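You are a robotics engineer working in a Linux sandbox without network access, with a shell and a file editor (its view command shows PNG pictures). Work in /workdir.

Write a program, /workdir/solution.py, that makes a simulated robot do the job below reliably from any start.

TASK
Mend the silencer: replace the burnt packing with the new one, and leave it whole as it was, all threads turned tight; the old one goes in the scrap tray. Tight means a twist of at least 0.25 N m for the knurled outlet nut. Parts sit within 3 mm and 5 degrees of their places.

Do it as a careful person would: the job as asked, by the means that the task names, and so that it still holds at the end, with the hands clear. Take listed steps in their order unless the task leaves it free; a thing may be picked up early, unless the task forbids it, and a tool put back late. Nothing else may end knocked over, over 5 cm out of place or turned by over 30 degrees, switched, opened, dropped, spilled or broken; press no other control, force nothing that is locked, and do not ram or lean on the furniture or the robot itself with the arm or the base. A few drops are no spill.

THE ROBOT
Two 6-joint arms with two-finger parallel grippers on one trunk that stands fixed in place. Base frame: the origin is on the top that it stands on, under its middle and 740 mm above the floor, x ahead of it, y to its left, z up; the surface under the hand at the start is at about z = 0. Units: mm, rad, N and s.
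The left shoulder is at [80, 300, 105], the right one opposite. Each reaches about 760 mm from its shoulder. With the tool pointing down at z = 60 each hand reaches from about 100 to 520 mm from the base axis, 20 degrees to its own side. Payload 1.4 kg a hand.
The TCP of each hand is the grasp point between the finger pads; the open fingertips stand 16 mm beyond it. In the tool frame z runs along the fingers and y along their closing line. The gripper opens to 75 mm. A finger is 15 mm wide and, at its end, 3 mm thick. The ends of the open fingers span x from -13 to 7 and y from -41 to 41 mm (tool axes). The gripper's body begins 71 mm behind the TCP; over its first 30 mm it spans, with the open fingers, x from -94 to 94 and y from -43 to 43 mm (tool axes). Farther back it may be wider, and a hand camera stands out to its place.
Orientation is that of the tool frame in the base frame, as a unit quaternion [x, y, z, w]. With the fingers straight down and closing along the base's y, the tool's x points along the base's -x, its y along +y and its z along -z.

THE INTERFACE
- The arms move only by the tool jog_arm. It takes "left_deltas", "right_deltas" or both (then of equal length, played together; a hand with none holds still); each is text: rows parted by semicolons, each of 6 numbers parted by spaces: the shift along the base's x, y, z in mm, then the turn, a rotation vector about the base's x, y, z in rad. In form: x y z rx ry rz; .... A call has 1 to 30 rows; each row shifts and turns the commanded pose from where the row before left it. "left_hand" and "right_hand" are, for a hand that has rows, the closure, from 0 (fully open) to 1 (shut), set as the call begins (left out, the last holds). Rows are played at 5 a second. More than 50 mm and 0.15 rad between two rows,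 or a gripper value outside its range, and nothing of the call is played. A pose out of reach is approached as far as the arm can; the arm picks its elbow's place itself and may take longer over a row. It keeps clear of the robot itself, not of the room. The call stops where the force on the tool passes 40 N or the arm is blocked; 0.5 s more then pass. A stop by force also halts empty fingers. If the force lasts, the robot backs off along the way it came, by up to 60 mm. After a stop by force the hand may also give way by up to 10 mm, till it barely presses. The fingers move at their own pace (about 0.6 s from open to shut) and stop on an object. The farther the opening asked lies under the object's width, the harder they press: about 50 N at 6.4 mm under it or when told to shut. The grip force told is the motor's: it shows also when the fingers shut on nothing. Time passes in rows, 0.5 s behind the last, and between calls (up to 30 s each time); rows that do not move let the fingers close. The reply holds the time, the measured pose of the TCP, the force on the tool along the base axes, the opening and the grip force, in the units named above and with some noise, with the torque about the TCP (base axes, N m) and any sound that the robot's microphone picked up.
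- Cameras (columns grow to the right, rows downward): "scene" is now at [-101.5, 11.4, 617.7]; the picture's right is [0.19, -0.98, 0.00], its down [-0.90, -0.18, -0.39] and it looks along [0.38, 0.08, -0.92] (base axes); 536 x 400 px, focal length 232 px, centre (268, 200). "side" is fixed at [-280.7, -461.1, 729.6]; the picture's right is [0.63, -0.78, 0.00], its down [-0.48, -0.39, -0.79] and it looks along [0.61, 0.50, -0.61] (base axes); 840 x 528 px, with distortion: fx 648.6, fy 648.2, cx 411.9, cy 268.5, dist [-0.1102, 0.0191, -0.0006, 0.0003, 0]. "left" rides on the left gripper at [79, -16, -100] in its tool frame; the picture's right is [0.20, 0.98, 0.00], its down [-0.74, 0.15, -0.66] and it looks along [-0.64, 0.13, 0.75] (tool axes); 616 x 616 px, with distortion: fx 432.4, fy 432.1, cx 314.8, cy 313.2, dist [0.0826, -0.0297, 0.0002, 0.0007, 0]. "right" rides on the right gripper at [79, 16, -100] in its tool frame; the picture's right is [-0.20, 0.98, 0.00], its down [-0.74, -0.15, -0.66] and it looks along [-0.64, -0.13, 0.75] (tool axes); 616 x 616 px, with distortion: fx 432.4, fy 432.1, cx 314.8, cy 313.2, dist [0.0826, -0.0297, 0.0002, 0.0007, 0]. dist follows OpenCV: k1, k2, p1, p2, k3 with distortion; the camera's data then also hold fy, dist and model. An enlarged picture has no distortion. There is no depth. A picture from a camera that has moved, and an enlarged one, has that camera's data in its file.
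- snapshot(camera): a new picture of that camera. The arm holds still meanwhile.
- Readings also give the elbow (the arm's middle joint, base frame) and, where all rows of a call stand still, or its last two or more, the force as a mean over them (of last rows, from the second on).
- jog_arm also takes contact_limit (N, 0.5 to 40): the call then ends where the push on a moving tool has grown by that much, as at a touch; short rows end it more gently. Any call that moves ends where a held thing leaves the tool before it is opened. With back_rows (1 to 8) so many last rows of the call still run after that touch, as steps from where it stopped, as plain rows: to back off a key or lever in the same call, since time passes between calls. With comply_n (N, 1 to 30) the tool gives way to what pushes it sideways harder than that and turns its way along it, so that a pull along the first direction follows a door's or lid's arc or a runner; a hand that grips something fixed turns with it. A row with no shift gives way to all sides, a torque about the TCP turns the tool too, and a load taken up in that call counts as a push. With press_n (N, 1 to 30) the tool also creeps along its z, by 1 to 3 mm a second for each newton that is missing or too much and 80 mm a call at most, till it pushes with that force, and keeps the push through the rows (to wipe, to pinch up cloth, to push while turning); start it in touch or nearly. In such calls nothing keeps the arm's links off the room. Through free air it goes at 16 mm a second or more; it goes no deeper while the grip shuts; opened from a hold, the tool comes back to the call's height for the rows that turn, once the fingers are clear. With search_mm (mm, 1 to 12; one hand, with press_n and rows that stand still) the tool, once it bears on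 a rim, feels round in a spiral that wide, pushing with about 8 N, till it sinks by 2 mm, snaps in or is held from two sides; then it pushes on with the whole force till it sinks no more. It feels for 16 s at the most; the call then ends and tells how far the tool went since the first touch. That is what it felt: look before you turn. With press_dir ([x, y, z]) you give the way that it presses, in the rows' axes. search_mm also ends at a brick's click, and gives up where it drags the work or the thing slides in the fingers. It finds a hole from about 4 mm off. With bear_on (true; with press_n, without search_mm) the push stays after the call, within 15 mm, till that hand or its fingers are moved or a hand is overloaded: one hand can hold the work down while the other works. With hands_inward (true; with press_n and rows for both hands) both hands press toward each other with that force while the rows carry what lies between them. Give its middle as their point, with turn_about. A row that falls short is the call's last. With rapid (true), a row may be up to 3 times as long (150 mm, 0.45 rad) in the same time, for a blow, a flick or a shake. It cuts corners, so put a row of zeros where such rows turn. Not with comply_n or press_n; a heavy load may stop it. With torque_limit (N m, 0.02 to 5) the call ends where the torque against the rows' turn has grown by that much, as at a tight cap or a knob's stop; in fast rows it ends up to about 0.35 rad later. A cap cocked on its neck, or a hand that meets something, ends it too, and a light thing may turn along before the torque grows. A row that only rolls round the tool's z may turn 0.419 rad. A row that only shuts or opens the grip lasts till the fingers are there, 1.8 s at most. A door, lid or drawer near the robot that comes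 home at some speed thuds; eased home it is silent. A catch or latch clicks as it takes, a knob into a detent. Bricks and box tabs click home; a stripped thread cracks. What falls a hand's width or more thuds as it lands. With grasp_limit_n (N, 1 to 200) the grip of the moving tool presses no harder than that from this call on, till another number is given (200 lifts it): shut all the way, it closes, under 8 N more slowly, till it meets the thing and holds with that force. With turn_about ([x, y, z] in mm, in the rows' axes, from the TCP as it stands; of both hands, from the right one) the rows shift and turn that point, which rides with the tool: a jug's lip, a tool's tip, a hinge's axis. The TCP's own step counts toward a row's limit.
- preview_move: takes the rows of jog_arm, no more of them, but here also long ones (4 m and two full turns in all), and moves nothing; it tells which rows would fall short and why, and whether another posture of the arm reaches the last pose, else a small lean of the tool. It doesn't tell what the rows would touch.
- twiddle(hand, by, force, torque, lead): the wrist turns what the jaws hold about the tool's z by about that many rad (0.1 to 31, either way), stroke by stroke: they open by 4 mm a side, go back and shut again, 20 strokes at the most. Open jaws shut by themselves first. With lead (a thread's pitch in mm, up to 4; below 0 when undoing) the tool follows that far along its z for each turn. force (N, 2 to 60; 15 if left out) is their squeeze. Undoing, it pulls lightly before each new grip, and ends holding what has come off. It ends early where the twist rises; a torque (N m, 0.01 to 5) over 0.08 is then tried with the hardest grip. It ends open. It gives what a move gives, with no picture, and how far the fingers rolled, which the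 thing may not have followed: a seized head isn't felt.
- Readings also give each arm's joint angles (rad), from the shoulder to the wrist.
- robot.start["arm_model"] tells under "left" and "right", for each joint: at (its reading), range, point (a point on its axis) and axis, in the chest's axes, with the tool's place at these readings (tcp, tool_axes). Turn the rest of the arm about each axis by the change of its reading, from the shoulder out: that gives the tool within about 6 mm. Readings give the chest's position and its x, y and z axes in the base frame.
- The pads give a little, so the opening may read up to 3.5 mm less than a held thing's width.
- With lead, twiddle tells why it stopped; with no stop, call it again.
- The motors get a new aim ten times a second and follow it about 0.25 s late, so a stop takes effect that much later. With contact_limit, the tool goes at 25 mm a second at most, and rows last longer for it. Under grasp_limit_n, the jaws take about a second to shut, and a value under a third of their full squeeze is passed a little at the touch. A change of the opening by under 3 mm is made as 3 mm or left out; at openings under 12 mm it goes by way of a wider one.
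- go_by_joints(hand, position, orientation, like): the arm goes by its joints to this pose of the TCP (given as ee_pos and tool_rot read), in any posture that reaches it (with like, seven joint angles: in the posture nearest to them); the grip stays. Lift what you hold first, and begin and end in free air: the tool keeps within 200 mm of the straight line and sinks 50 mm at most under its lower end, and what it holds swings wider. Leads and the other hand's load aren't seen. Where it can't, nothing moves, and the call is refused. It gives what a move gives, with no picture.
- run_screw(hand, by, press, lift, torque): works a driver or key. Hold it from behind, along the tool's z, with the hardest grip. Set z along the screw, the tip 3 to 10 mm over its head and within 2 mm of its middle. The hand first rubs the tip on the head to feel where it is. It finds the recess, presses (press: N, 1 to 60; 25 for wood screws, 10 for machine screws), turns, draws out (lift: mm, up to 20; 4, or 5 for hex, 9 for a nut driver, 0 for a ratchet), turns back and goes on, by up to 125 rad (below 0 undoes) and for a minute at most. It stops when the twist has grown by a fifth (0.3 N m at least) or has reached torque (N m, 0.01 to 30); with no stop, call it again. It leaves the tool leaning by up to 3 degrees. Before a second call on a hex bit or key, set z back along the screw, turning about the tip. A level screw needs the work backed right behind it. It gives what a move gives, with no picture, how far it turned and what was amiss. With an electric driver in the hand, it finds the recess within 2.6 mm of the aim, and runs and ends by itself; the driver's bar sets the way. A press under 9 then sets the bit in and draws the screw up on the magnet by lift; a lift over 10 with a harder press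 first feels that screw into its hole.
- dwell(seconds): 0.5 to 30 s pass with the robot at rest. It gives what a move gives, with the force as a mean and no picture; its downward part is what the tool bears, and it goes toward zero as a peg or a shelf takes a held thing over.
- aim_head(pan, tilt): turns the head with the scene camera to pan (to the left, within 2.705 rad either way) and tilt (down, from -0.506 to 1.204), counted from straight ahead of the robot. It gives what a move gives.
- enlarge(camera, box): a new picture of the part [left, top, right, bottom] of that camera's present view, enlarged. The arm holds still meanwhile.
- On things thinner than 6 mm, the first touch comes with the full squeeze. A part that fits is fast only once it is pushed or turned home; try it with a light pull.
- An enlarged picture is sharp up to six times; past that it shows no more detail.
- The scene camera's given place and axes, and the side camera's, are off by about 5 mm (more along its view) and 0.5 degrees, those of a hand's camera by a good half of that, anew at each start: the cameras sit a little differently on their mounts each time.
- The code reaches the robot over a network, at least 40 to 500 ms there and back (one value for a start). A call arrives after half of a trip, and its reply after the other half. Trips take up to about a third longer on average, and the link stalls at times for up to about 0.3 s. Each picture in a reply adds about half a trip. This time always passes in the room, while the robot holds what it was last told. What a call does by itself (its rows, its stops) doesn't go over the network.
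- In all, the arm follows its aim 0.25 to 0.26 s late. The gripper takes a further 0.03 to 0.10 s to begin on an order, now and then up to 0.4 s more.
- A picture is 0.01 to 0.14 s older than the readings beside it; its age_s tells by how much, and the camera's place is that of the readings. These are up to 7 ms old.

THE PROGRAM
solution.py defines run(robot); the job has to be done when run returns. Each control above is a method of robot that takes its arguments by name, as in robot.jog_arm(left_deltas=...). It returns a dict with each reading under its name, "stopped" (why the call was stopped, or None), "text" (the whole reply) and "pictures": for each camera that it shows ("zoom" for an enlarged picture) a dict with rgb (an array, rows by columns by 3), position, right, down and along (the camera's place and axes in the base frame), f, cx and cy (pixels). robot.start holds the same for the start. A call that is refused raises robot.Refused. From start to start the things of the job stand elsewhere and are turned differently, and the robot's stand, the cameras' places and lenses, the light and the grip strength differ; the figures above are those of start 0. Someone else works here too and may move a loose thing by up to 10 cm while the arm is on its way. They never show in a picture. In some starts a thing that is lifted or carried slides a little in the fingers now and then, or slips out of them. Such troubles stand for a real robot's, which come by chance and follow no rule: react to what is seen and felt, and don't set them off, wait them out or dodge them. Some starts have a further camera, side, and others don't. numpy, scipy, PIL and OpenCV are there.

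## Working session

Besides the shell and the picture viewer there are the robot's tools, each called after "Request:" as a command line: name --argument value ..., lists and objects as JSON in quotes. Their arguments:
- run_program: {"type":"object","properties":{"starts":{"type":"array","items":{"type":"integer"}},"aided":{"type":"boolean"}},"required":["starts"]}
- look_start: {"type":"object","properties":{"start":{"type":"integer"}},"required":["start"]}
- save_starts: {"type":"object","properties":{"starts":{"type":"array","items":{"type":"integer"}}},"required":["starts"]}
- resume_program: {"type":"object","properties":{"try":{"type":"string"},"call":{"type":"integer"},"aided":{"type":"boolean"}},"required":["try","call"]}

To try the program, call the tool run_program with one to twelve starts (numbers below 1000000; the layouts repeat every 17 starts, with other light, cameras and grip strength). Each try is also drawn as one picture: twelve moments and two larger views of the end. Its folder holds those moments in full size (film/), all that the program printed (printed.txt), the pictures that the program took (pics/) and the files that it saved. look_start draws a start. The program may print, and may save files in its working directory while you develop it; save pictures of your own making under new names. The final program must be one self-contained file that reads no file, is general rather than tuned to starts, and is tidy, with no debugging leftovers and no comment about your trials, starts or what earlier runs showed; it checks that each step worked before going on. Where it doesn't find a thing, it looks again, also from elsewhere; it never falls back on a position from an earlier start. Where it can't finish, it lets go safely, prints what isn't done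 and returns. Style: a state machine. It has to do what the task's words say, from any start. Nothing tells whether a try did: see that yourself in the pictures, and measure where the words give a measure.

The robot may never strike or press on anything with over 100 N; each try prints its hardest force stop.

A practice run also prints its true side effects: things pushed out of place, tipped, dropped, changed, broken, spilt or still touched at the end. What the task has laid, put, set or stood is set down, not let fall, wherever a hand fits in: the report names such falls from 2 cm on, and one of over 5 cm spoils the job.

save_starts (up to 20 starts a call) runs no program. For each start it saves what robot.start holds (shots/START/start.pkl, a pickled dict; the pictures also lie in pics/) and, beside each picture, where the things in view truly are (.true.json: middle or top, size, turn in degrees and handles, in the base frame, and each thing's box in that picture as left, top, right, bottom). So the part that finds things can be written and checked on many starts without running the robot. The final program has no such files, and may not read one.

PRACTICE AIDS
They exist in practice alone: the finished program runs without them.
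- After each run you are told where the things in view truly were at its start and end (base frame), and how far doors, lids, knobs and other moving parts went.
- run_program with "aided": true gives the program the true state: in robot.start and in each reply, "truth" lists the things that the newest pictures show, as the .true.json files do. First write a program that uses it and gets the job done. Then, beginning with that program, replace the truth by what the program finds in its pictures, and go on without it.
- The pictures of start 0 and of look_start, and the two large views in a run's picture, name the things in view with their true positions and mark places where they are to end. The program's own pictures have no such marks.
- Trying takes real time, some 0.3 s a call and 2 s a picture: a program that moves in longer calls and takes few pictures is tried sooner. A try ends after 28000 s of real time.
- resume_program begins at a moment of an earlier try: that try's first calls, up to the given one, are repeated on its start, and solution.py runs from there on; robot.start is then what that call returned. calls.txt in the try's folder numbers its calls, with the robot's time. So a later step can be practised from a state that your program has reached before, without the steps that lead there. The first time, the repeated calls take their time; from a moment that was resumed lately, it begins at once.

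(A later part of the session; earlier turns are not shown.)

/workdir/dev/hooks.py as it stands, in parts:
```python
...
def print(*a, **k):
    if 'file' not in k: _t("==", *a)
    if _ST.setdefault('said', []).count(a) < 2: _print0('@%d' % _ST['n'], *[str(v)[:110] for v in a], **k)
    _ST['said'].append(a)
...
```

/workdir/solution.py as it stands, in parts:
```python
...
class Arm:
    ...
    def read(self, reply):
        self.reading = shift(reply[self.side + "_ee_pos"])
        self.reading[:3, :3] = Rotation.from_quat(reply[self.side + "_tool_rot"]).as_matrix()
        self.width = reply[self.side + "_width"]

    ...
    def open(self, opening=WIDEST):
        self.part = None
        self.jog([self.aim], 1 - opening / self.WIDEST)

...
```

View /workdir/view/a.png

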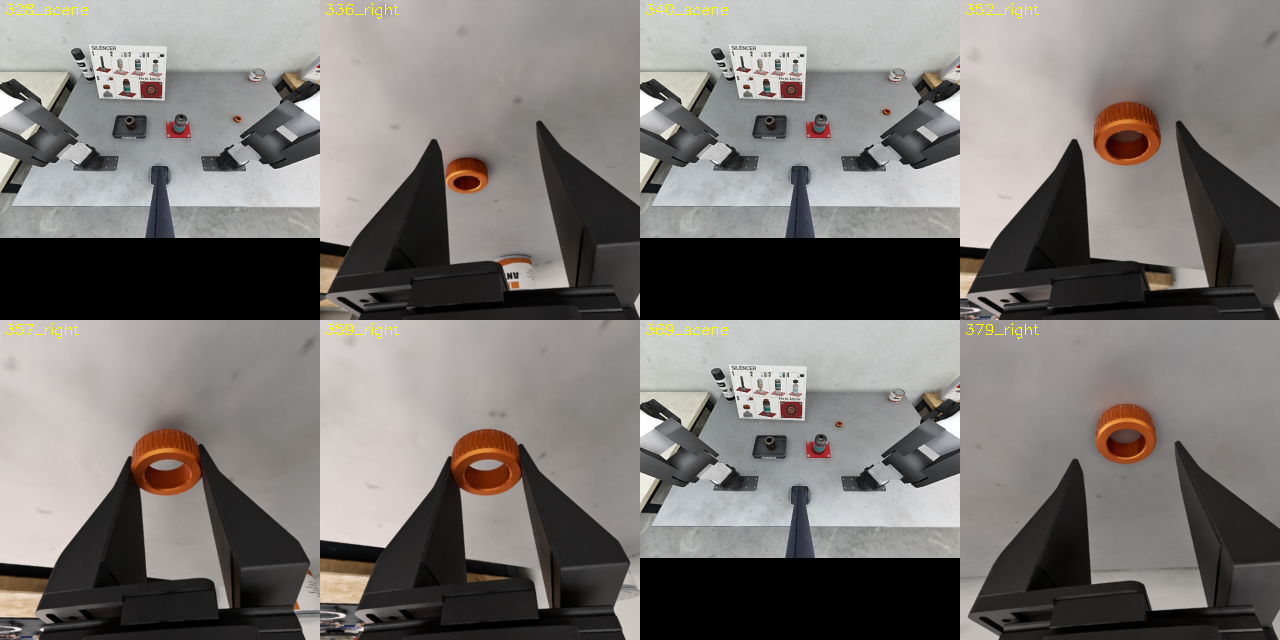

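```bash
cd /workdir; cat > dev/measure2.py <<'EOF'
import numpy as np
from scipy.spatial.transform import Rotation as R
def run(robot):
    s = robot.start
    side = min(('left', 'right'), key=lambda k: abs(s[k + '_ee_pos'][1]))
    print([l for l in s['text'].split('\n') if l.startswith(side) and 'elbow' not in l or not l.startswith(('left', 'right', 'chest', 'head', 'clock'))])
    jog = lambda row, **o: robot.jog_arm(**{side + '_deltas': row}, **o)
    r = jog('0 0 0 0 0 0;0 0 0 0 0 0')
    print('tool z', R.from_quat(r[side + '_tool_rot']).as_matrix()[:, 2].round(2), 'T', r[side + '_torque'], 'F', r[side + '_contact_force'])
    def wind(step, n, r):
        r0 = R.from_quat(r[side + '_tool_rot']); T = []
        for k in range(n):
            z = R.from_quat(r[side + '_tool_rot']).as_matrix()[:, 2]
            r = jog('0 0 0 0 0 %f' % step, turn_about=[float(v) for v in 10.5 * z])
            T.append((-r[side + '_torque'][2], np.degrees((R.from_quat(r[side + '_tool_rot']) * r0.inv()).as_rotvec()[2])))
        print('wind', step, ' '.join('%.2f@%.1f' % t for t in T)); return r
    r = wind(-0.008, 16, r)
    r = wind(0.008, 30, r)
EOF
cp dev/measure2.py solution.py
```

```text
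(no output)
```

Request:
resume_program --try "046_start307" --call 401

```text
start 307: the program ran to its end; ended at 761 s after 47 calls; force stops 0; side effects: silencer nut is still touched; picture: runs/051_start307/film.png
truly, at the start (base frame, mm): new packing middle [155.0, -100.0, 25.0], turned 71.0 degrees; silencer can middle [290.0, -150.0, 59.0], turned -90.0 degrees; silencer end cap middle [290.0, -150.0, 106.0], turned -90.0 degrees; knurled outlet nut middle [290.0, -150.0, 124.0], turned -90.0 degrees; scrap tray top [300.0, 110.0, 4.0], turned -90.0 degrees; leaflet middle [551.0, 157.0, 133.0], turned -94.0 degrees; scrap tray middle [300.0, 110.0, 18.0], turned -90.0 degrees; spray can middle [710.0, 450.0, 105.0], turned -114.0 degrees
truly, at the end (base frame, mm): new packing middle [290.0, -150.0, 59.0], turned -171.0 degrees; silencer can middle [291.0, -149.0, 59.0], turned -90.0 degrees; silencer end cap middle [290.0, -150.0, 106.0], turned -91.0 degrees; knurled outlet nut middle [290.0, -150.0, 124.0], turned -137.0 degrees; burnt packing middle [299.0, 110.0, 39.0], turned -64.0 degrees; scrap tray top [300.0, 110.0, 4.0], turned -90.0 degrees; scrap tray middle [300.0, 110.0, 18.0], turned -90.0 degrees; leaflet middle [551.0, 157.0, 133.0], turned -94.0 degrees
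['right_ee_pos: [290.6, -145.4, 134.5]', 'right_tool_rot: [0.825, -0.562, -0.048, -0.032]', 'right_contact_force: [0.1, 0.2, -0.2]', 'right_torque: [0.0, -0.15, 0.03]', 'right_width: 39.7', 'right_gripper_force: 54.1', 'right_joint angles: [0.675, 0.035, 0.0, 1.737, 1.335, 1.461, -1.269]', "right joints allow a turn about the tool's z of: [3.491, -0.698]", 'stopped in row 12 (right hand): the torque grew by the amount asked; the commanded pose is now the measured one']
tool z [-0.04  0.11 -0.99] T [0.03, -0.04, 0.05] F [-0.5, 0.2, 0.0]
wind -0.008 -0.16@-0.0 -0.15@0.0 -0.22@-0.0 -0.36@-0.0 -0.39@-0.1 -0.47@-0.2 -0.54@-0.4 -0.52@-0.5 -0.53@-0.7 -0.58@-1.0 -0.63@-1.2 -0.62@-1.4 -0.63@-2.1 -0.64@-2.3 -0.60@-3.0 -0.60@-3.1
wind 0.008 -0.53@-0.2 -0.42@-0.2 -0.40@-0.2 -0.25@-0.2 -0.20@-0.2 -0.19@-0.2 -0.10@-0.2 -0.12@-0.2 -0.09@-0.1 -0.01@-0.0 0.05@0.2 0.09@0.3 0.17@0.3 0.27@0.3 0.23@0.4 0.30@0.8 0.34@1.0 0.31@1.4 0.36@2.0 0.44@2.1 0.29@2.6 0.34@3.2 0.29@3.2 0.28@3.9 0.24@4.7 0.24@5.3 0.19@6.0 0.13@7.2 0.16@7.2 0.15@8.0
```

```bash
cd /workdir; cp dev/solution_046.txt solution.py; for r in 045_start77 045_start80 044_start76 044_start79 044_start81 044_start82 044_start83 044_start266 044_start268 043_start268; do echo $r; grep -E "torque_limit" runs/$r/trace.txt | grep '!!' | sed -e 's/  */ /g; s/\[ /[/g' | sed -e "s/_follow<stroke<tighten_nut//; s/{'torque_limit': 0.5}//" | cut -c1-330 | tail -3; done
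```

```text
045_start77
560 1130.5 l  n24 d [3. 2.2 -1.5]  p [291.7 -49.6 136.3] lag [0. 0. 0. 0. 0. 0.] F [0.1 -1.5 1.4] Tz 0.09 w 38.8 !! ['stopped in row 5 (left hand): the torque grew by the amount asked; the commanded pose is now the measured one']
565 1139.6 l  n30 d [1.6 0.9 -2. ]  p [291. -49.3 136.9] lag [0. 0. 0. 0. 0. 0.] F [0.2 -1.1 0.3] Tz 0.05 w 38.8 !! ['stopped in row 10 (left hand): the torque grew by the amount asked; the commanded pose is now the measured one']
045_start80
550 975.4 r  n26 d [-2.4 0.9 -2.5]  p [295.7 -59.2 134.8] lag [0. 0. 0. 0. 0. 0.] F [-0.9 0.2 -0.1] Tz 0.02 w 39.8 !! ['stopped in row 20 (right hand): the torque grew by the amount asked; the commanded pose is now the measured one']
555 984.0 r  n30 d [-1.7 -0. -2.8]  p [296.5 -58.6 135.6] lag [0. 0. 0. 0. 0. 0.] F [-0.5 -0.7 -0.6] Tz -0.04 w 39.6 !! ['stopped in row 11 (right hand): the torque grew by the amount asked; the commanded pose is now the measured one']
044_start76
529 1049.9 l  n29 d [-3. 1.7 -2.5]  p [291.9 53.6 135.5] lag [-0.8 0. -2.7 -0.2 0.2 -0.6] F [2.6 -4.1 3.7] Tz 0.10 w 38.9 !! ['stops so far: 20']
530 1053.2 l  n15 d [0.1 1.7 -0.3]  p [292.7 54. 135.3] lag [0. 0. 0. 0. 0. 0.] F [0.2 0.5 0.5] Tz -0.04 w 38.9 !! ['stops so far: 20', 'stopped in row 12 (left hand): the torque grew by the amount asked; the commanded pose is now the measured one']
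535 1065.0 l  n30 d [-0.3 1.3 -2. ]  p [290.2 49.8 135.4] lag [0. 0. 0. 0. 0. 0.] F [-0.1 0.6 -0.7] Tz 0.01 w 38.7 !! ['stops so far: 20', 'stopped in row 11 (left hand): the torque grew by the amount asked; the commanded pose is now the measured one']
044_start79
445 833.7 r  n24 d [-2. 2. -2.1]  p [246. 3.6 134.2] lag [0. 0. 0. 0. 0. 0.] F [-1.2 -1.5 0.2] Tz 0.01 w 39.4 !! ['stopped in row 7 (right hand): the torque grew by the amount asked; the commanded pose is now the measured one']
450 842.0 r  n30 d [-1.7 1.6 -1.6]  p [246.1 2.2 135.8] lag [0. 0. 0. 0. 0. 0.] F [0.2 0.1 0.6] Tz 0.00 w 39.4 !! ['stopped in row 9 (right hand): the torque grew by the amount asked; the commanded pose is now the measured one']
044_start81
274 591.3 r  n26 d [-0.2 5.1 -2.4]  p [285.6 -105.5 135.2] lag [0. 0. 0. 0. 0. 0.] F [0.2 -0.3 0.7] Tz -0.03 w 39.0 !! ['stopped in row 19 (right hand): the torque grew by the amount asked; the commanded pose is now the measured one']
279 599.9 r  n30 d [-1.8 2.8 -1.9]  p [288.1 -106.4 134.8] lag [0. 0. 0. 0. 0. 0.] F [0.1 0. 0.1] Tz -0.07 w 38.7 !! ['stopped in row 11 (right hand): the torque grew by the amount asked; the commanded pose is now the measured one']
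044_start82
400 703.0 l  n27 d [-0.9 2.8 -1.5]  p [239.6 10. 134.6] lag [0. 0. 0. 0. 0. 0.] F [0.7 -0.4 0.6] Tz -0.03 w 38.8 !! ['stopped in row 24 (left hand): the torque grew by the amount asked; the commanded pose is now the measured one']
405 712.0 l  n30 d [-0.1 1.1 -2.2]  p [239.7 7.2 135.7] lag [0. 0. 0. 0. 0. 0.] F [-0.8 -1.3 -0.4] Tz -0.02 w 39.8 !! ['stopped in row 11 (left hand): the torque grew by the amount asked; the commanded pose is now the measured one']
044_start83
461 853.6 l  n26 d [1.5 3.9 -3.5]  p [291.1 -48.1 136.3] lag [0. 0. 0. 0. 0. 0.] F [-1. 2.2 -2.1] Tz -0.08 w 39.0 !! ['stopped in row 21 (left hand): the torque grew by the amount asked; the commanded pose is now the measured one']
466 864.8 l  n30 d [-0. 1.4 -3.3]  p [290.3 -49.9 136.3] lag [0. 0. 0. 0. 0. 0.] F [-0.1 -0.8 -0.2] Tz 0.06 w 39.0 !! ['stopped in row 17 (left hand): the torque grew by the amount asked; the commanded pose is now the measured one']
044_start266
442 738.2 l  n27 d [1.4 1.2 -2.7]  p [236.2 4.7 136.5] lag [0. 0. 0. 0. 0. 0.] F [-0.7 0.7 0.3] Tz -0.04 w 39.9 !! ['stopped in row 24 (left hand): the torque grew by the amount asked; the commanded pose is now the measured one']
447 748.7 l  n30 d [0.8 1.3 -2.4]  p [236. 3.4 136.2] lag [0. 0. 0. 0. 0. 0.] F [-0.4 -1.8 -0.2] Tz -0.03 w 38.8 !! ['stopped in row 13 (left hand): the torque grew by the amount asked; the commanded pose is now the measured one']
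044_start268
304 595.2 r  n27 d [-1.6 4.7 -3. ]  p [287.6 -102.2 136.1] lag [0. 0. 0. 0. 0. 0.] F [-0.7 -0.4 0. ] Tz -0.08 w 39.8 !! ['stopped in row 27 (right hand): the torque grew by the amount asked; the commanded pose is now the measured one']
309 604.6 r  n30 d [-1. 2. -2.7]  p [291. -102.4 135.6] lag [0. 0. 0. 0. 0. 0.] F [0.2 0. -0.9] Tz 0.01 w 39.8 !! ['stopped in row 11 (right hand): the torque grew by the amount asked; the commanded pose is now the measured one']
043_start268
432 773.3 r stroke<tighten_nut<run n27 d [-1.6 4.3 -2.8]  p [289.8 -102.9 134.7] lag [0. 0. 0. 0. 0. 0.] F [-1.4 0. 0.3] Tz -0.12 w 39.1 !! ['stopped in row 22 (right hand): the torque grew by the amount asked; the commanded pose is now the measured one']
437 781.9 r stroke<tighten_nut<run n30 d [-1.6 1.9 -2.8]  p [290.9 -103. 135.1] lag [0. 0. 0. 0. 0. 0.] F [0.6 0.1 0.1] Tz -0.01 w 39.8 !! ['stopped in row 12 (right hand): the torque grew by the amount asked; the commanded pose is now the measured one']
```

```bash
cd /workdir; cmp solution.py runs/046_start300/solution.py && cmp solution.py runs/046_start311/solution.py && echo "identical to the tested file"; python3 -c "compile(open('solution.py').read(),'s','exec')" && wc -l solution.py; grep -nE "^(import|from) " solution.py; grep -cE "pickle|truth|_print0|dev hooks" solution.py
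```

```text
identical to the tested file
1894 solution.py
7:from dataclasses import dataclass, field
9:import cv2
10:import numpy as np
11:from scipy.spatial.transform import Rotation
0
```

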